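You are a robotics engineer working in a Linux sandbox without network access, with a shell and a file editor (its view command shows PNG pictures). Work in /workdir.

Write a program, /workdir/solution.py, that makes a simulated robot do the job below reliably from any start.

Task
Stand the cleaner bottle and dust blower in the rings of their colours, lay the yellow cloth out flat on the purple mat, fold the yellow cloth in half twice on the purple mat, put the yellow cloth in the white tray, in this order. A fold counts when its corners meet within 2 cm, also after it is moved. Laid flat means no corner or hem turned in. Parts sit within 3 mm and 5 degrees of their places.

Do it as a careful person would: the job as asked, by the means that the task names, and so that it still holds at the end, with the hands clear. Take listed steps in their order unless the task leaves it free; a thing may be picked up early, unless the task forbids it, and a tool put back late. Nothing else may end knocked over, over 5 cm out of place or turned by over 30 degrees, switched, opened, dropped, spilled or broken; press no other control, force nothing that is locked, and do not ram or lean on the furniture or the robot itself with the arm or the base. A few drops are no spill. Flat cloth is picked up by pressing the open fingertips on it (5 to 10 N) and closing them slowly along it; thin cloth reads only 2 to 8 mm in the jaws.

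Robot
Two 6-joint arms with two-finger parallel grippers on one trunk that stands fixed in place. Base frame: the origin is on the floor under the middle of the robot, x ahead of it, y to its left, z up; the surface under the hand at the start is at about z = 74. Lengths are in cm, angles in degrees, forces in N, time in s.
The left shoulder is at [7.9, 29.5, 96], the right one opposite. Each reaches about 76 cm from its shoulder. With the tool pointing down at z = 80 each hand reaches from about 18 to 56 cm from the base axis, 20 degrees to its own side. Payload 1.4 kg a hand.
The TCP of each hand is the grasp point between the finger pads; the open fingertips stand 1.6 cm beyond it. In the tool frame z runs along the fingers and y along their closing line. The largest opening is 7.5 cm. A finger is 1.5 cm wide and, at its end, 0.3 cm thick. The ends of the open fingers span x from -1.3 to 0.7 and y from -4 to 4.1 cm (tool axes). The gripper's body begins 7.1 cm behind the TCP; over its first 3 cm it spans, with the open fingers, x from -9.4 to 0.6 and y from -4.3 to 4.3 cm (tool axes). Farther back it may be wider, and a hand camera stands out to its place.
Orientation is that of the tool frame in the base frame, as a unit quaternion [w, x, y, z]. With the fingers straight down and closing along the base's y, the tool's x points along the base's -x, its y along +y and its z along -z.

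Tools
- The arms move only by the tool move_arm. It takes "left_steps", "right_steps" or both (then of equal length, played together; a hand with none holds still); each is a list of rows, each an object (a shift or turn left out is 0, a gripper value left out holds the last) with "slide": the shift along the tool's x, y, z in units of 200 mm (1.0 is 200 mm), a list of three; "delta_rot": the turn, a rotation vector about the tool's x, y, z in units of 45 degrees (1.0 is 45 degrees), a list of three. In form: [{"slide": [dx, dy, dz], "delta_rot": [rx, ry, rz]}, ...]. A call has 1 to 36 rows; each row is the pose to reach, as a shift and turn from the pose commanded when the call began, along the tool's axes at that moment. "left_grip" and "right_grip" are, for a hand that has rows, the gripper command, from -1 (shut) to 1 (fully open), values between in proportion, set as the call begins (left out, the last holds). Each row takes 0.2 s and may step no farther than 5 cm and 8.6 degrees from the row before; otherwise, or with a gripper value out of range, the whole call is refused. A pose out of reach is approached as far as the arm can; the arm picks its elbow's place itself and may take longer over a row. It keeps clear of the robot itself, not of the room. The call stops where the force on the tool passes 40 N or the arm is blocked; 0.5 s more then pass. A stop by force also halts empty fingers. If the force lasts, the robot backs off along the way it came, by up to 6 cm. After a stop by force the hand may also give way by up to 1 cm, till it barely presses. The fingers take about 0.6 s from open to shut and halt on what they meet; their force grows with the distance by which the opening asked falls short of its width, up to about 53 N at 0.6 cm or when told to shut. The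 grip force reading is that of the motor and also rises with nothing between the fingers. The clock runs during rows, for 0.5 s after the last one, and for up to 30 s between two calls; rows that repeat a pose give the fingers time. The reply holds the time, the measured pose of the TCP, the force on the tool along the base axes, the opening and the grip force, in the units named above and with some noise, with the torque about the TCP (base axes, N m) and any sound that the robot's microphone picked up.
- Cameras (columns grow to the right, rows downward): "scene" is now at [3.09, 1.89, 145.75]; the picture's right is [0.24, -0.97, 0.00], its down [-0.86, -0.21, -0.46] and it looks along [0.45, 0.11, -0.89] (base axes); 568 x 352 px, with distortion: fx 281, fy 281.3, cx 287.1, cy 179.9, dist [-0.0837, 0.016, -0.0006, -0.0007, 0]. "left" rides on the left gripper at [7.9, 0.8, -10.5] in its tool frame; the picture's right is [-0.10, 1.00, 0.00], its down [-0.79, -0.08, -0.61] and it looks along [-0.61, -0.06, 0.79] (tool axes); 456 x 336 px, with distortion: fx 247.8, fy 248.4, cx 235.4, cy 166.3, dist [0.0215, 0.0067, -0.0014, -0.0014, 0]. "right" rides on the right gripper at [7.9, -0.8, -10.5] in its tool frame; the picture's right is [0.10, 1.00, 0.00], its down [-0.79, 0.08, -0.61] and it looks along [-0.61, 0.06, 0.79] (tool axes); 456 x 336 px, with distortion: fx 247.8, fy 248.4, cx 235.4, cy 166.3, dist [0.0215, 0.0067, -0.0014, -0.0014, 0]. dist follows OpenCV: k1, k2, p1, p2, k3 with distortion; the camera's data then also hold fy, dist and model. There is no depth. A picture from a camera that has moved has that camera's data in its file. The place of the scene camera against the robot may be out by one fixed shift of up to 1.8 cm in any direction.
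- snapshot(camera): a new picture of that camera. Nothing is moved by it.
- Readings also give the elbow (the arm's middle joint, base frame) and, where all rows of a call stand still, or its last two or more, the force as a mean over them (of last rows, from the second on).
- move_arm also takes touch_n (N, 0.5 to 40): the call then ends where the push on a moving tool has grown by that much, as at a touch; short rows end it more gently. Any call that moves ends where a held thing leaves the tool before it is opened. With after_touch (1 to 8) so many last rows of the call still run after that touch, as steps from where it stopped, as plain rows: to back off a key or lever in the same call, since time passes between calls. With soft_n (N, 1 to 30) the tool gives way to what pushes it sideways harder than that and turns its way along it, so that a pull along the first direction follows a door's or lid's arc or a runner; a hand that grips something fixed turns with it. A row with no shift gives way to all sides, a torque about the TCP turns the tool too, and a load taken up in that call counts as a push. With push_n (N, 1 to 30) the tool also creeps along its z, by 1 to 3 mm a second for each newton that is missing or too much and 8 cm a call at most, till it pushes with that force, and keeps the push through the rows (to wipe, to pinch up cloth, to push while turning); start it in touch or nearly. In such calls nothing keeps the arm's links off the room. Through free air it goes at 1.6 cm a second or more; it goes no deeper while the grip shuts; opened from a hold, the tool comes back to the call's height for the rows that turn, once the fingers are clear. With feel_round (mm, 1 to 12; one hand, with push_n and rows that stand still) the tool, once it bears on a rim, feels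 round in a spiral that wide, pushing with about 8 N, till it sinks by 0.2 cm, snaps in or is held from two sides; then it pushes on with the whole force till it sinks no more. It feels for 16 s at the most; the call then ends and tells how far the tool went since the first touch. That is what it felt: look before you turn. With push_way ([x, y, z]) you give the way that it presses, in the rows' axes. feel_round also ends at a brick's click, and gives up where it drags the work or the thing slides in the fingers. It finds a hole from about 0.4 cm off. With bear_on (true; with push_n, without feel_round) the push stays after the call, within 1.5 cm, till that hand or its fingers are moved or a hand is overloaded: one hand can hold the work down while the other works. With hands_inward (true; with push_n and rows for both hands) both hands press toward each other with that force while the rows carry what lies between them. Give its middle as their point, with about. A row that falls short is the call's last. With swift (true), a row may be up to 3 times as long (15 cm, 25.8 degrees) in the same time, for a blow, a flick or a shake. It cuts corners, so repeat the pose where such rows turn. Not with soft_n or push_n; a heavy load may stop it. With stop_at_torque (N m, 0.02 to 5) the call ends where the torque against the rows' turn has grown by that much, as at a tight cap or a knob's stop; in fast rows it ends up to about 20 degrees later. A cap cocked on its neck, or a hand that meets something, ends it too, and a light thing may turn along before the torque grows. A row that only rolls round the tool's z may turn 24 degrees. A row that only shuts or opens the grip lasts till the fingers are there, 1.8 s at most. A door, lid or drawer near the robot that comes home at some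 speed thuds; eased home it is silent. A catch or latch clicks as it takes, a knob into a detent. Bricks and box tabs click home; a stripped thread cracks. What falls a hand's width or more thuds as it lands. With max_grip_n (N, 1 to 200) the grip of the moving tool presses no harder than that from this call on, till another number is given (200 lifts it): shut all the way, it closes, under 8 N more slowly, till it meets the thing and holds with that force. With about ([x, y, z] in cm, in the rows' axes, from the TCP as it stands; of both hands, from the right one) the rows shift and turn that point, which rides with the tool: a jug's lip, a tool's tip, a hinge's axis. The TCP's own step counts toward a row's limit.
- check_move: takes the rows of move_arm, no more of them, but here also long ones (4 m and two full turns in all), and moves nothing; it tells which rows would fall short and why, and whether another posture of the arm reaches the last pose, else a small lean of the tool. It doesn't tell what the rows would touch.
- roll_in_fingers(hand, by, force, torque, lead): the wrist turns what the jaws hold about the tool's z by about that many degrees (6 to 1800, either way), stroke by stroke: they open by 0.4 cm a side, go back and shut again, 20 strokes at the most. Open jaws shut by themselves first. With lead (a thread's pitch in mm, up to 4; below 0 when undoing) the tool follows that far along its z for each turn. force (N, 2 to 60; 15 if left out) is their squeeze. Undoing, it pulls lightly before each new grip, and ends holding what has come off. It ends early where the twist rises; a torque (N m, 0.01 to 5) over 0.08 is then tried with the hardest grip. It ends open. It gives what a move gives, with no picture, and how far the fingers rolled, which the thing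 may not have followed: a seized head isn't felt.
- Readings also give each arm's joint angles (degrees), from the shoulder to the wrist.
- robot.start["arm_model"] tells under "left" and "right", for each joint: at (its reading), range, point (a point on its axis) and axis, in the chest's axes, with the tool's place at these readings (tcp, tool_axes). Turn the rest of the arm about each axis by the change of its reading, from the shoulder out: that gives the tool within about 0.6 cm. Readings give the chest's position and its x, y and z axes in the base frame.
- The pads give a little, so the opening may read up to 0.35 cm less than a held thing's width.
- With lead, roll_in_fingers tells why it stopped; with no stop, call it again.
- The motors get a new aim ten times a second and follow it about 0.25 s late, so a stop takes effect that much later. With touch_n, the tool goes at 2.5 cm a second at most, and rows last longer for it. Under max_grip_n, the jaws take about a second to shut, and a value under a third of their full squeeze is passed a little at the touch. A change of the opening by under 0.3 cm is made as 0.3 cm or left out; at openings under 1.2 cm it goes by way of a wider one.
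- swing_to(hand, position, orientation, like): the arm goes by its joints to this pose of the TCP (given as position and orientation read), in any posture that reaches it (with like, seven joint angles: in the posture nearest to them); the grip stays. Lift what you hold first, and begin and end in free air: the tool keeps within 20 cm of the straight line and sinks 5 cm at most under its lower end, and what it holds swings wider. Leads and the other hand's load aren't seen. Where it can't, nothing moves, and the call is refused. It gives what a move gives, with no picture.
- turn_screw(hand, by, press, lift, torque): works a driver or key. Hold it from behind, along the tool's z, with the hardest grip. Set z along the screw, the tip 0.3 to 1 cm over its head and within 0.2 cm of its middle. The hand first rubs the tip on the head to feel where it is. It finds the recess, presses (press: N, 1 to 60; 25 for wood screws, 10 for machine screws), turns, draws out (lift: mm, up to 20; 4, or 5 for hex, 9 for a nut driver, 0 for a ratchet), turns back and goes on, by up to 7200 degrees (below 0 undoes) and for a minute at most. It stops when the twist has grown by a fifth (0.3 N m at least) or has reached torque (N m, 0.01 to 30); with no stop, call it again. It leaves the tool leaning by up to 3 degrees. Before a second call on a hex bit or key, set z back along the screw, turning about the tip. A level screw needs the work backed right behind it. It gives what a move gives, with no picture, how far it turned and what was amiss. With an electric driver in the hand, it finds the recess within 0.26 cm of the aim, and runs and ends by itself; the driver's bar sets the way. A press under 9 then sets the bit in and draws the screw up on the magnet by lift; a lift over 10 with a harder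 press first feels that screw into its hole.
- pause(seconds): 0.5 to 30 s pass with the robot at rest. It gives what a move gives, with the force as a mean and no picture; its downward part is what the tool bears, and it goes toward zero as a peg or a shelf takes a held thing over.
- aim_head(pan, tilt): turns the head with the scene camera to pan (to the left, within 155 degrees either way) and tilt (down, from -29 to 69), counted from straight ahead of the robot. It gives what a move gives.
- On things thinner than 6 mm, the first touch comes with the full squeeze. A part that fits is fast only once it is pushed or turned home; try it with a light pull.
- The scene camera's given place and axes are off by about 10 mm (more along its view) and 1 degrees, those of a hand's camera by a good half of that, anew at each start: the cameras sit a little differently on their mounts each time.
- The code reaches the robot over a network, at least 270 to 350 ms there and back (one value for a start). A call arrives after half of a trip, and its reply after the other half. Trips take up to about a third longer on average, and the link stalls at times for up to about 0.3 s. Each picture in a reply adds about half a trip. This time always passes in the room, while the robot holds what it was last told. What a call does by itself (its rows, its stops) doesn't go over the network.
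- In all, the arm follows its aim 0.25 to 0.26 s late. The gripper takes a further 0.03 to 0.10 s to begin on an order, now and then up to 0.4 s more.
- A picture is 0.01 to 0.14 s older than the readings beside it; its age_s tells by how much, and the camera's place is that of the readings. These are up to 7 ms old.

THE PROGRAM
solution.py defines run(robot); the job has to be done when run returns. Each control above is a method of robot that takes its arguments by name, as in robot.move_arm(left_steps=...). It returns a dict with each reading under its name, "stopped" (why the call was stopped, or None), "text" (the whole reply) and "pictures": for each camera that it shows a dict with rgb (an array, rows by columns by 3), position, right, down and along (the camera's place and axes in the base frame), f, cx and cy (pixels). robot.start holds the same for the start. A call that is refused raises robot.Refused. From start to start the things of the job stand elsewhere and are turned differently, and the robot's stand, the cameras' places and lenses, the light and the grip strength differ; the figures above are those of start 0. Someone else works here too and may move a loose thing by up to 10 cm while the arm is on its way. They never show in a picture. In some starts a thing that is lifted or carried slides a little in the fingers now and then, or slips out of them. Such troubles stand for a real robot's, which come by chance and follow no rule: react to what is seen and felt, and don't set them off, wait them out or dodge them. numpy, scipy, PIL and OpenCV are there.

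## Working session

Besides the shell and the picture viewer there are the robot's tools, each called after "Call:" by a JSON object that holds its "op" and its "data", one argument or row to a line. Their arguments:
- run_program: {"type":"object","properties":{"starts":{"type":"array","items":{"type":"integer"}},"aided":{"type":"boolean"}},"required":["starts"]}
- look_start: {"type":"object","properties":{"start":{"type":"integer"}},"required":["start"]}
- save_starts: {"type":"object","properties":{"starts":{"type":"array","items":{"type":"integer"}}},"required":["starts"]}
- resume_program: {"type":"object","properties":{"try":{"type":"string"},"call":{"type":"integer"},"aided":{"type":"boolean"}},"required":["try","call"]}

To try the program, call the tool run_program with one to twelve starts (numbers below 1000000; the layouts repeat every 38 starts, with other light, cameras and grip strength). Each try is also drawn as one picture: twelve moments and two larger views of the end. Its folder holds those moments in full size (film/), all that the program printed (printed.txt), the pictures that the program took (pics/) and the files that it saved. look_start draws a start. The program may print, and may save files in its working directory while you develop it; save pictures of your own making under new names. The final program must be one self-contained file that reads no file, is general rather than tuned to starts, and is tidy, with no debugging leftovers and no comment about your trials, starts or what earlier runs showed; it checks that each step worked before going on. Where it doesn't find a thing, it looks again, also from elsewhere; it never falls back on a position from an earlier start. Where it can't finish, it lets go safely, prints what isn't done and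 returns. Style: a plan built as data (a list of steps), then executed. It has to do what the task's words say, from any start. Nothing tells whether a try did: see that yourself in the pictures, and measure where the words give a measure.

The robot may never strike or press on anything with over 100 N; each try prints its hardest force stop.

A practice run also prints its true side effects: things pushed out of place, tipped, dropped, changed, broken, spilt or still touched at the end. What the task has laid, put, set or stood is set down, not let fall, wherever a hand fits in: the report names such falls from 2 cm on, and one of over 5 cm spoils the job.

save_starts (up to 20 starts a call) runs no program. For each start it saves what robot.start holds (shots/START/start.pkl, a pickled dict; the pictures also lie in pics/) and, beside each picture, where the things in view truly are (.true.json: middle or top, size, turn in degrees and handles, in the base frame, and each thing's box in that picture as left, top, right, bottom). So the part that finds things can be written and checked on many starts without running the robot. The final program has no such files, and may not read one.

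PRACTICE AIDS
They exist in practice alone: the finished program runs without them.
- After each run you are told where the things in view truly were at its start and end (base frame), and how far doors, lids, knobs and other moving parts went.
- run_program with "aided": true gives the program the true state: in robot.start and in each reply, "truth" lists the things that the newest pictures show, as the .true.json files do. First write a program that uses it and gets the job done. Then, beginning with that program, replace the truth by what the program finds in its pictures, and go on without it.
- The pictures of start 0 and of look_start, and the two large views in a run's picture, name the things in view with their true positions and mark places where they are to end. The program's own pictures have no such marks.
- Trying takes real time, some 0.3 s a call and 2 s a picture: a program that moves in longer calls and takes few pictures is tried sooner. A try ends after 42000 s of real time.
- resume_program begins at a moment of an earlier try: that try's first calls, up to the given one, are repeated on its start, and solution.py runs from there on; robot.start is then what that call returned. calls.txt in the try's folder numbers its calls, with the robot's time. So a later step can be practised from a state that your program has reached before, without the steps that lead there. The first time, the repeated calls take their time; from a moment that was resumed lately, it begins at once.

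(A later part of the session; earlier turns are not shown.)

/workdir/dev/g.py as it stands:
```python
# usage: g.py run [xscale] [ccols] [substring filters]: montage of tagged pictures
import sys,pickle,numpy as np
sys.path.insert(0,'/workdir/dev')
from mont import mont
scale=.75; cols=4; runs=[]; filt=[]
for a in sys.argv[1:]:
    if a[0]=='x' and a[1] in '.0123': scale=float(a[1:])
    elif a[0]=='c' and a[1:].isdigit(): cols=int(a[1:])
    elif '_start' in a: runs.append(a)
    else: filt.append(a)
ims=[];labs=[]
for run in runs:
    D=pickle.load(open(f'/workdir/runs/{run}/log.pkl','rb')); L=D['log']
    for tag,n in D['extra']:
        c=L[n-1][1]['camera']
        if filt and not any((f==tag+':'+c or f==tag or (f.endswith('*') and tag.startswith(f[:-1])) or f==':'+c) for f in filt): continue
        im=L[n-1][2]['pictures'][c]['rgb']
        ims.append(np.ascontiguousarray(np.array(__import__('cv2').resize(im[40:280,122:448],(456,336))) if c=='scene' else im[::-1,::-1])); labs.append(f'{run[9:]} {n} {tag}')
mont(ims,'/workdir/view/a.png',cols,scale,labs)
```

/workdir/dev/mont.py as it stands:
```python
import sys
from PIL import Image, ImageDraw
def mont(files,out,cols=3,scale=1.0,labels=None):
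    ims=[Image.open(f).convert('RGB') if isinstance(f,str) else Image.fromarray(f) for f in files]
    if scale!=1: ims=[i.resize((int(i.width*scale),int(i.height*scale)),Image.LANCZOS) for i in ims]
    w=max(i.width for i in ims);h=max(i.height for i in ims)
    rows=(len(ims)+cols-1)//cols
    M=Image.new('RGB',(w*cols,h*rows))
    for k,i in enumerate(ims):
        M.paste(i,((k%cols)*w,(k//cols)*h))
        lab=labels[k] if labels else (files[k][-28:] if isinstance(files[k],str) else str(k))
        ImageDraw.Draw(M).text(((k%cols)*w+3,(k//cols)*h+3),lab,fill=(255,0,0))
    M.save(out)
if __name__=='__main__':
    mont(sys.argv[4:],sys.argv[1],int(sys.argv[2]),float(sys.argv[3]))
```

Call:
{"op": "run_program", "data": {
  "starts": [0,1,2,3,4,5,6,7,8,9,10,27],
  "aided": true
}}

```text
start 0: the program ran to its end; ended at 532 s after 235 calls; force stops 0; side effects: clean cloth is still touched; picture: runs/052_start0/film.png
truly, at the start (base frame, cm): blue screen cleaner bottle middle [42.9, 16.1, 81.2], turned -69.0 degrees; red dust blower middle [60.9, 7.5, 80.4], turned 2.0 degrees; yellow cloth middle [43.9, -23.8, 75.8], its own corners [[37.6, -19.3, 74.1], [36.0, -30.8, 74.1], [51.3, -24.1, 74.1], [43.5, -15.6, 74.5]], 25% lying open; purple mat top [54.6, 8.6, 74.0], turned -90.0 degrees; white tray top [36.8, 46.9, 74.4], turned -90.0 degrees; white tray middle [40.6, 46.9, 75.8], turned -90.0 degrees
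truly, at the end (base frame, cm): red dust blower middle [53.1, 42.0, 80.8], turned 40.0 degrees; yellow cloth middle [56.4, 8.4, 74.7], its own corners [[52.6, 29.3, 77.2], [58.5, 19.1, 74.1], [63.4, -14.1, 74.3], [38.0, 1.7, 76.8]], 63% lying open; purple mat top [54.6, 8.6, 74.0], turned -90.0 degrees; white tray middle [40.6, 46.9, 75.8], turned -90.0 degrees

start 1: the program ran to its end; ended at 1021 s after 395 calls; force stops 0; side effects: none; picture: runs/052_start1/film.png
truly, at the start (base frame, cm): blue screen cleaner bottle middle [46.8, 6.0, 81.2], turned 112.0 degrees; red dust blower middle [38.6, 17.0, 80.4], turned -73.0 degrees; yellow cloth middle [43.0, -30.8, 75.8], its own corners [[37.9, -27.2, 74.1], [36.4, -37.6, 74.4], [53.3, -30.5, 74.1], [43.7, -23.0, 74.1]], 26% lying open; purple mat top [49.6, -1.4, 74.0], turned -90.0 degrees; white tray top [31.8, 36.9, 74.4], turned -90.0 degrees; white tray middle [35.6, 36.9, 75.8], turned -90.0 degrees; red-taped hard disk middle [32.6, 64.8, 79.6], turned -90.0 degrees; disk holder middle [32.6, 64.8, 75.6], turned -90.0 degrees; hard disk middle [32.6, 78.2, 80.4], turned -90.0 degrees; blue hold-down bar middle [32.6, 84.8, 86.1], turned -90.0 degrees; disk dock middle [32.6, 84.8, 80.7], turned -90.0 degrees
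truly, at the end (base frame, cm): blue screen cleaner bottle middle [48.1, 42.0, 81.6], turned 148.0 degrees; red dust blower middle [48.0, 31.9, 80.8], turned -19.0 degrees; yellow cloth middle [46.6, 1.1, 74.3], its own corners [[62.2, 19.8, 74.1], [62.1, -12.2, 75.0], [30.0, -17.7, 74.2], [31.8, 15.7, 75.0]], 93% lying open; purple mat top [49.6, -1.4, 74.0], turned -90.0 degrees; white tray top [31.8, 36.9, 74.4], turned -90.0 degrees; white tray middle [35.6, 36.9, 75.8], turned -90.0 degrees; red-taped hard disk middle [32.6, 64.8, 79.6], turned -90.0 degrees; disk holder middle [32.6, 64.8, 75.6], turned -90.0 degrees
Stopped: the yellow cloth does not lie flat. Not done: lay the yellow cloth flat on the mat; fold the yellow cloth in half; fold the yellow cloth in half again; put the yellow cloth in the tray.

start 2: the program ran to its end; ended at 961 s after 409 calls; force stops 0; side effects: none; picture: runs/052_start2/film.png
truly, at the start (base frame, cm): blue screen cleaner bottle middle [45.7, 18.4, 81.2], turned -124.0 degrees; red dust blower middle [41.2, 10.5, 80.4], turned -105.0 degrees; yellow cloth middle [36.3, -31.6, 75.8], its own corners [[31.9, -27.4, 74.1], [27.0, -36.3, 75.2], [46.6, -33.2, 74.1], [37.3, -23.3, 74.1]], 25% lying open; purple mat top [49.6, 8.6, 74.0], turned -90.0 degrees; white tray top [31.8, 46.9, 74.4], turned -90.0 degrees; white tray middle [35.6, 46.9, 75.8], turned -90.0 degrees; red-taped hard disk middle [32.6, 74.8, 79.6], turned -90.0 degrees; disk holder middle [32.6, 74.8, 75.6], turned -90.0 degrees
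truly, at the end (base frame, cm): blue screen cleaner bottle middle [48.1, 52.0, 81.6], turned -21.0 degrees; red dust blower middle [48.0, 41.7, 80.8], turned -62.0 degrees; yellow cloth middle [47.6, 4.5, 74.2], its own corners [[64.1, 21.9, 75.2], [65.6, -11.9, 75.3], [33.5, -13.7, 74.1], [29.2, 20.6, 75.8]], 97% lying open; purple mat top [49.6, 8.6, 74.0], turned -90.0 degrees; white tray top [31.8, 46.9, 74.4], turned -90.0 degrees; white tray middle [35.6, 46.9, 75.8], turned -90.0 degrees; disk holder middle [32.6, 74.8, 75.6], turned -90.0 degrees
Stopped: the yellow cloth does not lie flat. Not done: lay the yellow cloth flat on the mat; fold the yellow cloth in half; fold the yellow cloth in half again; put the yellow cloth in the tray.

start 3: the program ran to its end; ended at 960 s after 383 calls; force stops 0; side effects: none; picture: runs/052_start3/film.png
truly, at the start (base frame, cm): blue screen cleaner bottle middle [47.9, 4.4, 81.2], turned 11.0 degrees; red dust blower middle [39.9, 13.2, 80.4], turned -119.0 degrees; yellow cloth middle [41.8, -27.1, 75.7], its own corners [[37.3, -22.7, 74.1], [34.2, -32.4, 74.1], [46.9, -29.4, 74.5], [43.5, -18.8, 74.1]], 26% lying open; purple mat top [49.6, 3.6, 74.0], turned -90.0 degrees; white tray top [31.8, 41.9, 74.4], turned -90.0 degrees; white tray middle [35.6, 41.9, 75.8], turned -90.0 degrees
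truly, at the end (base frame, cm): blue screen cleaner bottle middle [48.1, 47.0, 81.6], turned 50.0 degrees; red dust blower middle [48.2, 36.8, 80.8], turned -68.0 degrees; yellow cloth middle [47.6, -0.5, 74.2], its own corners [[30.3, 17.4, 74.5], [63.6, 14.8, 75.8], [64.7, -18.5, 75.1], [30.0, -17.3, 74.3]], 98% lying open; purple mat top [49.6, 3.6, 74.0], turned -90.0 degrees; white tray top [31.8, 41.9, 74.4], turned -90.0 degrees; white tray middle [35.6, 41.9, 75.8], turned -90.0 degrees; red-taped hard disk middle [32.6, 69.8, 79.6], turned -90.0 degrees; disk holder middle [32.6, 69.8, 75.6], turned -90.0 degrees
Stopped: the yellow cloth does not lie flat. Not done: lay the yellow cloth flat on the mat; fold the yellow cloth in half; fold the yellow cloth in half again; put the yellow cloth in the tray.

start 4: the program ran to its end; ended at 1074 s after 417 calls; force stops 0; side effects: none; picture: runs/052_start4/film.png
truly, at the start (base frame, cm): blue screen cleaner bottle middle [49.1, 24.4, 81.2], turned 36.0 degrees; red dust blower middle [50.1, 7.2, 80.4], turned 51.0 degrees; yellow cloth middle [43.5, -26.6, 75.7], its own corners [[40.3, -21.2, 74.1], [33.9, -28.8, 74.3], [50.4, -29.6, 74.1], [47.3, -19.0, 74.1]], 27% lying open; purple mat top [54.6, 8.6, 74.0], turned -90.0 degrees; white tray top [36.8, 46.9, 74.4], turned -90.0 degrees; white tray middle [40.6, 46.9, 75.8], turned -90.0 degrees; red-taped hard disk middle [37.6, 74.8, 79.6], turned -90.0 degrees; disk holder middle [37.6, 74.8, 75.6], turned -90.0 degrees
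truly, at the end (base frame, cm): blue screen cleaner bottle middle [53.1, 52.0, 81.6], turned 69.0 degrees; red dust blower middle [53.1, 41.8, 80.8], turned 93.0 degrees; yellow cloth middle [44.2, 5.9, 74.3], its own corners [[34.2, -12.7, 74.1], [63.2, -9.2, 74.5], [58.4, 25.4, 75.3], [28.0, 21.0, 74.6]], 90% lying open; purple mat top [54.6, 8.6, 74.0], turned -90.0 degrees; white tray top [36.8, 46.9, 74.4], turned -90.0 degrees; white tray middle [40.6, 46.9, 75.8], turned -90.0 degrees
Stopped: the yellow cloth does not lie flat. Not done: lay the yellow cloth flat on the mat; fold the yellow cloth in half; fold the yellow cloth in half again; put the yellow cloth in the tray.

start 5: the program ran to its end; ended at 981 s after 379 calls; force stops 0; side effects: none; picture: runs/052_start5/film.png
truly, at the start (base frame, cm): blue screen cleaner bottle middle [48.3, 19.9, 81.2], turned -175.0 degrees; red dust blower middle [52.3, 8.8, 80.4], turned -170.0 degrees; yellow cloth middle [49.4, -29.5, 75.9], its own corners [[48.5, -23.5, 74.1], [39.0, -29.7, 74.3], [54.5, -33.4, 74.1], [53.4, -23.1, 75.4]], 24% lying open; purple mat top [59.6, 3.6, 74.0], turned -90.0 degrees; white tray top [41.8, 41.9, 74.4], turned -90.0 degrees; white tray middle [45.6, 41.9, 75.8], turned -90.0 degrees; red-taped hard disk middle [42.6, 69.8, 79.6], turned -90.0 degrees; disk holder middle [42.6, 69.8, 75.6], turned -90.0 degrees; hard disk middle [42.6, 83.2, 80.4], turned -90.0 degrees
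truly, at the end (base frame, cm): blue screen cleaner bottle middle [58.1, 46.9, 81.6], turned -140.0 degrees; red dust blower middle [58.1, 36.7, 80.8], turned -139.0 degrees; yellow cloth middle [42.6, -0.7, 74.4], its own corners [[31.3, 18.1, 74.4], [30.6, -13.5, 74.3], [57.8, -19.9, 74.5], [59.5, 14.7, 75.2]], 83% lying open; purple mat top [59.6, 3.6, 74.0], turned -90.0 degrees; white tray top [41.8, 41.9, 74.4], turned -90.0 degrees; white tray middle [45.6, 41.9, 75.8], turned -90.0 degrees; red-taped hard disk middle [42.6, 69.8, 79.6], turned -90.0 degrees; disk holder middle [42.6, 69.8, 75.6], turned -90.0 degrees
Stopped: the yellow cloth does not lie flat. Not done: lay the yellow cloth flat on the mat; fold the yellow cloth in half; fold the yellow cloth in half again; put the yellow cloth in the tray.

start 6: the program ran to its end; ended at 1510 s after 597 calls; force stops 0; side effects: none; picture: runs/052_start6/film.png
truly, at the start (base frame, cm): blue screen cleaner bottle middle [49.2, 10.1, 81.2], turned 89.0 degrees; red dust blower middle [37.9, 0.4, 80.4], turned 87.0 degrees; yellow cloth middle [39.1, -34.7, 75.8], its own corners [[34.4, -30.3, 74.1], [31.2, -40.1, 74.1], [46.5, -34.6, 74.1], [38.6, -27.0, 74.7]], 25% lying open; purple mat top [49.6, -1.4, 74.0], turned -90.0 degrees; white tray top [31.8, 36.9, 74.4], turned -90.0 degrees; white tray middle [35.6, 36.9, 75.8], turned -90.0 degrees; red-taped hard disk middle [32.6, 64.8, 79.6], turned -90.0 degrees; disk holder middle [32.6, 64.8, 75.6], turned -90.0 degrees; hard disk middle [32.6, 78.2, 80.4], turned -90.0 degrees; blue hold-down bar middle [32.6, 84.8, 86.1], turned -90.0 degrees; disk dock middle [32.6, 84.8, 80.7], turned -90.0 degrees
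truly, at the end (base frame, cm): blue screen cleaner bottle middle [48.0, 41.9, 81.6], turned 132.0 degrees; red dust blower middle [48.1, 31.8, 80.8], turned 165.0 degrees; yellow cloth middle [46.9, 1.8, 74.2], its own corners [[62.6, 21.0, 74.8], [28.9, 16.4, 74.3], [32.8, -16.7, 74.1], [65.5, -14.0, 74.1]], 95% lying open; purple mat top [49.6, -1.4, 74.0], turned -90.0 degrees; white tray top [31.8, 36.9, 74.4], turned -90.0 degrees; white tray middle [35.6, 36.9, 75.8], turned -90.0 degrees; red-taped hard disk middle [32.6, 64.8, 79.6], turned -90.0 degrees; disk holder middle [32.6, 64.8, 75.6], turned -90.0 degrees
Stopped: the yellow cloth does not lie flat. Not done: lay the yellow cloth flat on the mat; fold the yellow cloth in half; fold the yellow cloth in half again; put the yellow cloth in the tray.

start 7: the program ran to its end; ended at 1144 s after 424 calls; force stops 0; side effects: none; picture: runs/052_start7/film.png
truly, at the start (base frame, cm): blue screen cleaner bottle middle [50.0, 16.2, 81.2], turned -26.0 degrees; red dust blower middle [31.4, 22.7, 80.4], turned 3.0 degrees; yellow cloth middle [47.6, -32.1, 75.9], its own corners [[46.0, -26.2, 74.1], [38.4, -33.7, 74.1], [53.2, -36.9, 74.1], [50.0, -25.2, 74.6]], 25% lying open; purple mat top [49.6, 3.6, 74.0], turned -90.0 degrees; white tray top [31.8, 41.9, 74.4], turned -90.0 degrees; white tray middle [35.6, 41.9, 75.8], turned -90.0 degrees; red-taped hard disk middle [32.6, 69.8, 79.6], turned -90.0 degrees; disk holder middle [32.6, 69.8, 75.6], turned -90.0 degrees; hard disk middle [32.6, 83.2, 80.4], turned -90.0 degrees
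truly, at the end (base frame, cm): blue screen cleaner bottle middle [48.1, 47.0, 81.6], turned 15.0 degrees; red dust blower middle [48.1, 36.8, 80.8], turned 89.0 degrees; yellow cloth middle [53.5, 0.1, 74.4], its own corners [[61.2, -16.6, 76.5], [36.9, -16.0, 75.7], [38.3, 18.8, 74.1], [61.1, 15.0, 74.3]], 79% lying open; purple mat top [49.6, 3.6, 74.0], turned -90.0 degrees; white tray top [31.8, 41.9, 74.4], turned -90.0 degrees; white tray middle [35.6, 41.9, 75.8], turned -90.0 degrees; red-taped hard disk middle [32.6, 69.8, 79.6], turned -90.0 degrees; disk holder middle [32.6, 69.8, 75.6], turned -90.0 degrees
Stopped: the yellow cloth does not lie flat. Not done: lay the yellow cloth flat on the mat; fold the yellow cloth in half; fold the yellow cloth in half again; put the yellow cloth in the tray.

start 8: the program ran to its end; ended at 951 s after 395 calls; force stops 0; side effects: none; picture: runs/052_start8/film.png
truly, at the start (base frame, cm): blue screen cleaner bottle middle [37.3, 6.0, 81.2], turned -162.0 degrees; red dust blower middle [41.3, 19.5, 80.4], turned -7.0 degrees; yellow cloth middle [39.0, -26.7, 75.8], its own corners [[33.2, -24.3, 74.1], [33.0, -34.9, 74.1], [47.1, -24.6, 74.1], [37.1, -18.3, 74.4]], 30% lying open; purple mat top [54.6, 8.6, 74.0], turned -90.0 degrees; white tray top [36.8, 46.9, 74.4], turned -90.0 degrees; white tray middle [40.6, 46.9, 75.8], turned -90.0 degrees
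truly, at the end (base frame, cm): blue screen cleaner bottle middle [52.8, 51.9, 81.6], turned -101.0 degrees; red dust blower middle [52.9, 41.8, 80.8], turned 23.0 degrees; yellow cloth middle [42.2, 5.5, 74.3], its own corners [[58.2, 24.1, 74.1], [58.9, -10.4, 75.4], [29.2, -12.1, 74.6], [28.3, 20.1, 74.7]], 88% lying open; purple mat top [54.6, 8.6, 74.0], turned -90.0 degrees; white tray top [36.8, 46.9, 74.4], turned -90.0 degrees; white tray middle [40.6, 46.9, 75.8], turned -90.0 degrees; red-taped hard disk middle [37.6, 74.8, 79.6], turned -90.0 degrees
Stopped: the yellow cloth does not lie flat. Not done: lay the yellow cloth flat on the mat; fold the yellow cloth in half; fold the yellow cloth in half again; put the yellow cloth in the tray.

start 9: the program ran to its end; ended at 1139 s after 487 calls; force stops 0; side effects: none; picture: runs/052_start9/film.png
truly, at the start (base frame, cm): blue screen cleaner bottle middle [41.1, 13.7, 81.2], turned -42.0 degrees; red dust blower middle [38.4, 1.0, 80.4], turned -60.0 degrees; yellow cloth middle [43.7, -37.0, 76.0], its own corners [[39.2, -33.6, 74.1], [36.5, -43.1, 74.1], [51.5, -36.6, 74.1], [42.5, -29.6, 76.3]], 24% lying open; purple mat top [49.6, 3.6, 74.0], turned -90.0 degrees; white tray top [31.8, 41.9, 74.4], turned -90.0 degrees; white tray middle [35.6, 41.9, 75.8], turned -90.0 degrees; red-taped hard disk middle [32.6, 69.8, 79.6], turned -90.0 degrees; disk holder middle [32.6, 69.8, 75.6], turned -90.0 degrees; hard disk middle [32.6, 83.2, 80.4], turned -90.0 degrees
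truly, at the end (base frame, cm): blue screen cleaner bottle middle [48.0, 46.8, 81.6], turned 4.0 degrees; red dust blower middle [48.2, 36.8, 80.8], turned 6.0 degrees; yellow cloth middle [31.7, 43.5, 75.0], its own corners [[40.9, 36.0, 76.7], [39.9, 34.6, 75.6], [37.7, 36.1, 74.9], [39.0, 35.3, 74.5]], 27% lying open; purple mat top [49.6, 3.6, 74.0], turned -90.0 degrees; white tray top [31.8, 41.9, 74.4], turned -90.0 degrees; white tray middle [35.6, 41.9, 75.8], turned -90.0 degrees; red-taped hard disk middle [32.6, 69.8, 79.6], turned -90.0 degrees; disk holder middle [32.6, 69.8, 75.6], turned -90.0 degrees

start 10: the program ran to its end; ended at 1179 s after 462 calls; force stops 0; side effects: none; picture: runs/052_start10/film.png
truly, at the start (base frame, cm): blue screen cleaner bottle middle [44.1, 12.5, 81.2], turned 177.0 degrees; red dust blower middle [30.5, 4.4, 80.4], turned -28.0 degrees; yellow cloth middle [37.2, -32.0, 75.9], its own corners [[34.8, -26.1, 74.1], [27.2, -32.1, 74.5], [42.1, -36.5, 74.1], [40.3, -25.6, 74.1]], 25% lying open; purple mat top [49.6, 3.6, 74.0], turned -90.0 degrees; white tray top [31.8, 41.9, 74.4], turned -90.0 degrees; white tray middle [35.6, 41.9, 75.8], turned -90.0 degrees; red-taped hard disk middle [32.6, 69.8, 79.6], turned -90.0 degrees; disk holder middle [32.6, 69.8, 75.6], turned -90.0 degrees
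truly, at the end (base frame, cm): blue screen cleaner bottle middle [48.2, 46.8, 81.6], turned -134.0 degrees; red dust blower middle [47.9, 37.0, 80.8], turned 30.0 degrees; yellow cloth middle [44.8, -0.7, 74.4], its own corners [[61.8, -18.7, 74.9], [61.6, 16.5, 74.1], [29.6, 15.6, 75.1], [28.6, -16.2, 74.1]], 90% lying open; purple mat top [49.6, 3.6, 74.0], turned -90.0 degrees; white tray top [31.8, 41.9, 74.4], turned -90.0 degrees; white tray middle [35.6, 41.9, 75.8], turned -90.0 degrees; disk holder middle [32.6, 69.8, 75.6], turned -90.0 degrees
Stopped: the yellow cloth does not lie flat. Not done: lay the yellow cloth flat on the mat; fold the yellow cloth in half; fold the yellow cloth in half again; put the yellow cloth in the tray.

start 27: the program ran to its end; ended at 933 s after 369 calls; force stops 0; side effects: none; picture: runs/052_start27/film.png
truly, at the start (base frame, cm): blue screen cleaner bottle middle [44.3, -2.3, 81.2], turned 140.0 degrees; red dust blower middle [59.8, -0.9, 80.4], turned 164.0 degrees; yellow cloth middle [48.4, -41.1, 75.7], its own corners [[43.8, -37.1, 74.1], [41.4, -48.6, 74.2], [58.0, -40.8, 74.1], [48.2, -34.5, 74.1]], 27% lying open; purple mat top [54.6, -6.4, 74.0], turned -90.0 degrees; white tray top [36.8, 31.9, 74.4], turned -90.0 degrees; red-taped hard disk middle [37.6, 59.8, 79.6], turned -90.0 degrees; white tray middle [40.6, 31.9, 75.8], turned -90.0 degrees; disk holder middle [37.6, 59.8, 75.6], turned -90.0 degrees; hard disk middle [37.6, 73.2, 80.4], turned -90.0 degrees; blue hold-down bar middle [37.6, 79.8, 86.1], turned -90.0 degrees; disk dock middle [37.6, 79.8, 80.7], turned -90.0 degrees
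truly, at the end (base frame, cm): blue screen cleaner bottle middle [53.1, 37.0, 81.6], turned -170.0 degrees; red dust blower middle [53.2, 26.8, 80.8], turned -171.0 degrees; yellow cloth middle [43.7, -5.6, 74.4], its own corners [[31.9, 12.5, 75.1], [32.3, -18.0, 74.2], [59.0, -24.8, 74.8], [59.7, 9.7, 76.0]], 81% lying open; purple mat top [54.6, -6.4, 74.0], turned -90.0 degrees; white tray top [36.8, 31.9, 74.4], turned -90.0 degrees; red-taped hard disk middle [37.6, 59.8, 79.6], turned -90.0 degrees; white tray middle [40.6, 31.9, 75.8], turned -90.0 degrees; disk holder middle [37.6, 59.8, 75.6], turned -90.0 degrees
Stopped: the yellow cloth does not lie flat. Not done: lay the yellow cloth flat on the mat; fold the yellow cloth in half; fold the yellow cloth in half again; put the yellow cloth in the tray.
```

```bash
cd /workdir && cut -c1-210 runs/052_start3/dbg.txt; echo; tail -n 25 runs/052_start0/dbg.txt | cut -c1-200
```

```text
[62] == stood cleaner bottle t=106
[94] == stood dust blower t=157
[94] saved stood
[96]   <survey_bench> t=160 open 0.26 top 5.8 (37.5 -22.8 0.1) (34.5 -32.5 0.1) (47.2 -29.5 0.5) (43.7 -18.9 0.1) sides [10.2 13.1 11.1  7.3]
[96]    flat? False share 0.26 sides [21.  14.9 25.5 12.9] ragged 3.0 blunt 2.8 mid [ 43.5 -28.9] yaw -26
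[96] -- open_out (0) t=160
[104]    pinched right [ 37.1 -20.6] yaw -82 lean 8 gap 0.37
[104] -- trail () t=177
[108]   <open_out> t=195 open 0.30 top 5.5 (37.4 -31.5 2.6) (37.8 -10.6 0.3) (46.2 -1.0 0.1) (34.2 -17.8 0.1) sides [21.  12.8 20.6 14.4]
[119]    pinched right [46.2 -4.3] yaw -89 lean 8 gap 0.27
[119] -- trail () t=221
[123]   <open_out> t=239 open 0.38 top 4.3 (40.2 9.4 0.1) (36.0 -12.9 0.1) (36.3 -39.7 3.8) (38.8 -10.4 0.5) sides [22.7 27.1 29.6 19.9]
[130]    pinched left [ 32.9 -14.6] yaw -71 lean 16 gap 0.27
[130] -- lay_forward (22.80) t=260
[130]    margin right -4.9 at [ 32.57 -21.89  95.02]
[137]   <survey_bench> t=282 open 0.74 top 3.2 (33.2 18.9 0.1) (60.7 12.4 0.2) (62.0 -12.4 1.9) (42.3 -14.4 0.5) sides [28.2 24.9 19.8 34.6]
[137]    flat? False share 0.77 sides [29.1 30.7 29.  35.6] ragged 2.7 blunt 2.4 mid [50.6  3.6] yaw 12
[137]    hems 1.0:[33. 19.]-[ 42. -14.] 8.9:[33. 19.]-[ 39. -10.] 9.1:[ 42. -14.]-[68. -9.]
[137]    hems 1.0:[33. 19.]-[ 42. -14.] 8.9:[33. 19.]-[ 39. -10.] 9.1:[ 42. -14.]-[68. -9.]
[147]    STOPPED stopped in row 2 (right hand): the held thing left the tool; the commanded pose is now the measured one
[155]    pinched left [35.5 17. ] yaw -37 lean 8 gap 0.24 right [ 43.6 -11.6] yaw 70 lean 8 gap 0.34
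[155] -- lay_forward (30.49) t=326
[162]   <survey_bench> t=347 open 0.82 top 2.5 (61.2 16.2 2.5) (36.3 17.1 0.1) (35.8 -18.2 0.5) (60.6 -14.5 2.4) sides [25.  35.3 25.1 30.7]
[162]    flat? False share 0.85 sides [30.1 34.9 31.  35.2] ragged 1.5 blunt 2.2 mid [50.9 -0.9] yaw -2
[162]    hems 0.0:[37. 17.]-[ 36. -18.] 4.6:[66. 15.]-[37. 17.] 5.5:[ 62. -19.]-[66. 15.]
[164]    corner left guess off [ 0.2 -0.1] seen off [-0.12  0.13] z 0.1
[166]    corner right guess off [0.6 0. ] seen off [0.66 0.48] z 0.5
[172]    pinched left [37.6 15.3] yaw -94 lean 8 gap 0.20 right [ 37.7 -16.2] yaw 96 lean 8 gap 0.17
[172] -- lay_backward (32.20) t=370
[180]   <survey_bench> t=397 open 0.96 top 1.6 (65.5 17.5 0.1) (32.8 16.7 0.1) (28.9 -17.3 0.1) (63.5 -17.8 0.2) sides [32.7 34.2 34.6 35.4]
[180]    flat? False share 0.97 sides [35.6 35.9 33.6 34.8] ragged 0.9 blunt 1.2 mid [47.7 -0.2] yaw -3
[180]    hems 0.0:[66. 17.]-[32. 17.] 0.0:[32. 17.]-[ 29. -17.] 0.6:[ 29. -17.]-[ 63. -18.]
[182]    corner left guess off [-1.   0.3] seen off [-1.41  0.42] z 0.1
[184]    corner right guess off [0.1 0.1] seen off [0.26 0.19] z 0.1
[190]    pinched left [32.7 15.3] yaw -95 lean 8 gap 0.24 right [ 30.7 -15.7] yaw 86 lean 8 gap 0.20
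[190] -- lay_backward (32.20) t=419
[198]   <survey_bench> t=447 open 0.93 top 1.8 (63.7 18.6 0.1) (31.2 17.3 0.1) (30.9 -17.3 0.1) (62.9 -16.5 0.4) sides [32.6 34.6 32.  35.1]
[198]    flat? False share 0.93 sides [33.1 35.5 33.1 35.4] ragged 0.9 blunt 1.2 mid [47.3  0.7] yaw -0
[198]    hems 0.0:[64. 18.]-[30. 18.] 0.0:[30. 18.]-[ 30. -17.] 0.3:[ 63. -16.]-[64. 18.]
[200]    corner left guess off [-1.1  0.4] seen off [-1.63  0.52] z 0.1
[202]    corner right guess off [-0.6  0.1] seen off [-0.9   0.35] z 0.1
[208]    pinched left [31.2 16.2] yaw -85 lean 8 gap 0.24 right [ 31.5 -15.5] yaw 87 lean 8 gap 0.20
[208] -- lay_backward (32.20) t=468
[216]   <survey_bench> t=496 open 0.94 top 1.7 (62.5 20.2 0.1) (31.3 15.7 0.1) (32.3 -17.5 0.1) (64.2 -15.2 0.3) sides [31.6 33.2 32.  35.4]
[216]    flat? False share 0.95 sides [34.2 35.7 32.8 35.6] ragged 0.9 blunt 1.3 mid [47.2  1.1] yaw 3
[216]    hems 0.0:[31. 18.]-[ 31. -18.] 0.5:[ 64. -15.]-[63. 20.] 1.3:[ 31. -18.]-[ 64. -15.]
[218]    corner left guess off [-0.8  2.1] seen off [-1.2   2.18] z 0.1
[220]    corner right guess off [-0.8 -0.2] seen off [-1.14  0.09] z 0.1
[226]    pinched left [31.5 16.1] yaw -94 lean 8 gap 0.27 right [ 32.5 -15.9] yaw 92 lean 8 gap 0.20
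[226] -- lay_backward (32.20) t=518
[234]   <survey_bench> t=545 open 0.93 top 2.2 (61.4 21.0 0.1) (31.8 15.4 0.2) (32.5 -17.5 0.1) (64.4 -14.3 0.3) sides [30.2 32.9 32.  35.4]
[234]    flat? False share 0.93 sides [33.9 35.6 31.9 35.4] ragged 0.9 blunt 1.3 mid [47.2  1.5] yaw 4
[234]    hems 0.0:[30. 17.]-[ 32. -18.] 0.3:[ 64. -14.]-[62. 20.] 1.1:[ 32. -18.]-[ 64. -14.]
[236]    corner left guess off [-1.7  2.1] seen off [-2.66  2.28] z 0.2
[238]    corner right guess off [-0.7 -0.1] seen off [-1.03  0.2 ] z 0.1
[244]    pinched left [30.7 16. ] yaw -89 lean 8 gap 0.31 right [ 32.8 -15.7] yaw 94 lean 8 gap 0.24
[244] -- lay_backward (32.20) t=567
[252]   <survey_bench> t=594 open 0.93 top 2.2 (61.4 20.6 0.2) (31.6 14.1 0.7) (32.0 -17.8 0.1) (64.0 -14.7 0.3) sides [30.6 31.9 32.1 35.4]
[252]    flat? False share 0.93 sides [33.9 35.7 32.5 35.4] ragged 1.4 blunt 1.6 mid [46.8  1.2] yaw 4
[252]    hems 0.6:[ 64. -15.]-[61. 20.] 0.9:[31. 18.]-[ 31. -18.] 1.2:[ 31. -18.]-[ 64. -15.]
[254]    corner left guess off [-0.3  3.7] seen off [-0.73  3.68] z 0.7
[256]    corner right guess off [-0.8 -0. ] seen off [-1.04  0.04] z 0.1
[262]    pinched left [31.8 15.7] yaw -110 lean 8 gap 0.27 right [ 32.3 -16.2] yaw 91 lean 8 gap 0.20
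[262] -- lay_backward (32.20) t=616
[270]   <survey_bench> t=644 open 0.92 top 2.7 (60.0 22.0 0.1) (30.1 14.4 1.5) (32.2 -17.3 0.1) (63.9 -13.1 0.3) sides [30.9 31.8 32.  35.3]
[270]    flat? False share 0.92 sides [33.9 35.6 30.8 35.6] ragged 1.0 blunt 1.4 mid [46.6  2.2] yaw 5
[270]    hems 0.6:[31. 18.]-[ 31. -17.] 0.7:[ 64. -13.]-[60. 21.] 1.6:[ 31. -17.]-[ 64. -13.]
[272]    corner left guess off [0.4 3.6] seen off [-0.36  3.64] z 1.5
[274]    corner right guess off [-0.8 -0. ] seen off [-1.05  0.19] z 0.1
[280]    pinched left [30.8 16. ] yaw -104 lean 8 gap 0.27 right [ 32.4 -15.5] yaw 94 lean 8 gap 0.20
[280] -- lay_backward (32.20) t=666
[288]   <survey_bench> t=694 open 0.92 top 2.5 (59.7 21.7 0.2) (30.3 14.1 1.7) (31.7 -17.5 0.1) (63.6 -13.5 0.3) sides [30.5 31.7 32.1 35.4]
[288]    flat? False share 0.92 sides [34.1 35.6 30.5 35.8] ragged 0.9 blunt 1.2 mid [46.2  1.9] yaw 4
[288]    hems 0.3:[31. 18.]-[ 31. -18.] 0.4:[ 64. -13.]-[60. 21.] 0.8:[ 31. -18.]-[ 64. -13.]
[290]    corner left guess off [0.6 4.1] seen off [-0.09  3.99] z 1.7
[292]    corner right guess off [-0.8 -0.1] seen off [-1.04  0.05] z 0.1
[298]    pinched left [31.3 16.1] yaw -102 lean 8 gap 0.27 right [ 32.  -15.9] yaw 93 lean 8 gap 0.20
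[298] -- lay_backward (32.20) t=717
[306]   <survey_bench> t=744 open 0.90 top 2.8 (58.0 23.4 0.2) (29.7 13.9 2.0) (32.2 -17.2 0.1) (63.8 -11.5 0.3) sides [29.9 31.3 32.1 35.3]
[306]    flat? False share 0.91 sides [34.4 35.6 29.4 35.9] ragged 1.1 blunt 1.4 mid [45.8  2.9] yaw 6
[306]    hems 0.0:[30. 18.]-[ 31. -18.] 0.7:[ 63. -12.]-[58. 23.] 1.6:[ 31. -18.]-[ 63. -12.]
[308]    corner left guess off [-0.2  4. ] seen off [-0.69  3.98] z 2.0
[310]    corner right guess off [-0.8 -0.3] seen off [-1.06 -0.08] z 0.1
[316]    pinched left [30.3 16. ] yaw -97 lean 8 gap 0.27 right [ 32.4 -15.6] yaw 96 lean 8 gap 0.20
[316] -- lay_backward (32.20) t=766
[324]   <survey_bench> t=794 open 0.91 top 2.6 (58.1 23.3 0.2) (29.5 13.3 1.8) (32.3 -17.4 0.1) (63.9 -11.6 0.3) sides [30.4 30.9 32.1 35.3]
[324]    flat? False share 0.91 sides [34.2 35.6 29.7 35.8] ragged 0.9 blunt 1.3 mid [45.9  2.8] yaw 7
[324]    hems 0.0:[30. 18.]-[ 32. -18.] 0.6:[ 64. -12.]-[58. 23.] 1.4:[ 32. -18.]-[ 64. -12.]
[326]    corner left guess off [0.5 4.7] seen off [-0.07  4.74] z 1.8
[328]    corner right guess off [-0.6 -0.2] seen off [-0.89  0.07] z 0.1
[334]    pinched left [30.7 16.2] yaw -97 lean 8 gap 0.27 right [ 32.6 -15.7] yaw 98 lean 8 gap 0.20
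[334] -- lay_backward (32.20) t=816
[342]   <survey_bench> t=843 open 0.91 top 2.5 (58.2 23.1 0.2) (29.6 12.9 1.9) (32.3 -17.4 0.1) (64.0 -11.8 0.3) sides [30.4 30.5 32.2 35.3]
[342]    flat? False share 0.91 sides [34.4 35.6 30.1 35.9] ragged 1.2 blunt 1.6 mid [45.8  2.6] yaw 7
[342]    hems 0.6:[ 64. -12.]-[58. 23.] 1.4:[ 32. -18.]-[ 64. -12.] 1.5:[31. 18.]-[ 32. -18.]
[342]    hems 0.6:[ 64. -12.]-[58. 23.] 1.4:[ 32. -18.]-[ 64. -12.] 1.5:[31. 18.]-[ 32. -18.]
[359]    pinched left [32.5 15.6] yaw -45 lean 8 gap 0.24 right [ 33.6 -15. ] yaw 55 lean 8 gap 0.27
[359] -- lay_forward (30.83) t=885
[366]   <survey_bench> t=910 open 0.78 top 2.6 (38.3 20.7 0.5) (60.3 14.0 0.2) (59.4 -16.5 0.4) (36.5 -14.3 1.2) sides [22.9 30.5 23.  35.1]
[366]    flat? False share 0.80 sides [30.2 35.5 27.3 35.3] ragged 1.2 blunt 1.7 mid [51.5  1.8] yaw -2
[366]    hems 0.0:[39. 20.]-[ 37. -15.] 2.3:[ 65. -17.]-[65. 17.] 5.6:[ 37. -15.]-[ 65. -17.]
[368]    corner left guess off [ 0.4 -0. ] seen off [0.02 0.09] z 0.5
[370]    corner right guess off [ 0.7 -0.1] seen off [0.53 0.26] z 1.2
[376]    pinched left [39.7 18.8] yaw -97 lean 8 gap 0.20 right [ 38.2 -12.5] yaw 98 lean 8 gap 0.17
[376] -- lay_backward (32.20) t=932
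[383] == END t=960

[235] CRASH Traceback (most recent call last):
  File "solution.py", line 1976, in run
    try: f(robot)
         ~^^^^^^^
  File "solution.py", line 1804, in run
    getattr(crafts[step.hand], step.act.__name__)(*step.arguments)
    ~~~~~~~~~~~~~~~~~~~~~~~~~~~~~~~~~~~~~~~~~~~~~^^^^^^^^^^^^^^^^^
  File "solution.py", line 1659, in spread
    if not (sheet.share > 0.6 and (self.lay_by_clean_hem(sheet) or self.lay_by_tips(sheet))):
                                                                   ~~~~~~~~~~~~~~~~^^^^^^^
  File "solution.py", line 1641, in lay_by_tips
    self.pinch(points, axes)
    ~~~~~~~~~~^^^^^^^^^^^^^^
  File "solution.py", line 1890, in g
    r = old(self, *a, **k); f(self, r, *a, **k); return r
                            ~^^^^^^^^^^^^^^^^^^
  File "solution.py", line 1941, in <lambda>
    after(Draper, 'pinch', lambda s, r, points, axes, *a, **k: dbg('   pinched', ' '.join('%s %s yaw %.0f lean %.0f gap %.2f' % (h, s.on_bench(p).round(1), wrap(bearing(axes[h][:2, 1]) - 90), math.deg
                                                                                 ~~~~~~~~^^^^^^^^^^^^^^^^^^^^^^^^^^^^^^^^^^^^^^^^^^^^^^^^^^^^^^^^^^^^^^^^^^^^^^^^^^^^^^^^^^^^^^^^^^^^^^^^^^^^^^^^^^^^^^^
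  File "solution.py", line 1941, in <genexpr>
    after(Draper, 'pinch', lambda s, r, points, axes, *a, **k: dbg('   pinched', ' '.join('%s %s yaw %.0f lean %.0f gap %.2f' % (h, s.on_bench(p).round(1), wrap(bearing(axes[h][:2, 1]) - 90), math.deg
                                                                                                                                                                                                        
ValueError: math domain error

[235] == END t=532
```

```bash
cd /workdir && python dev/g.py 052_start3 052_start2 x.6 c7 survey_bench
```

```text
(no output)
```

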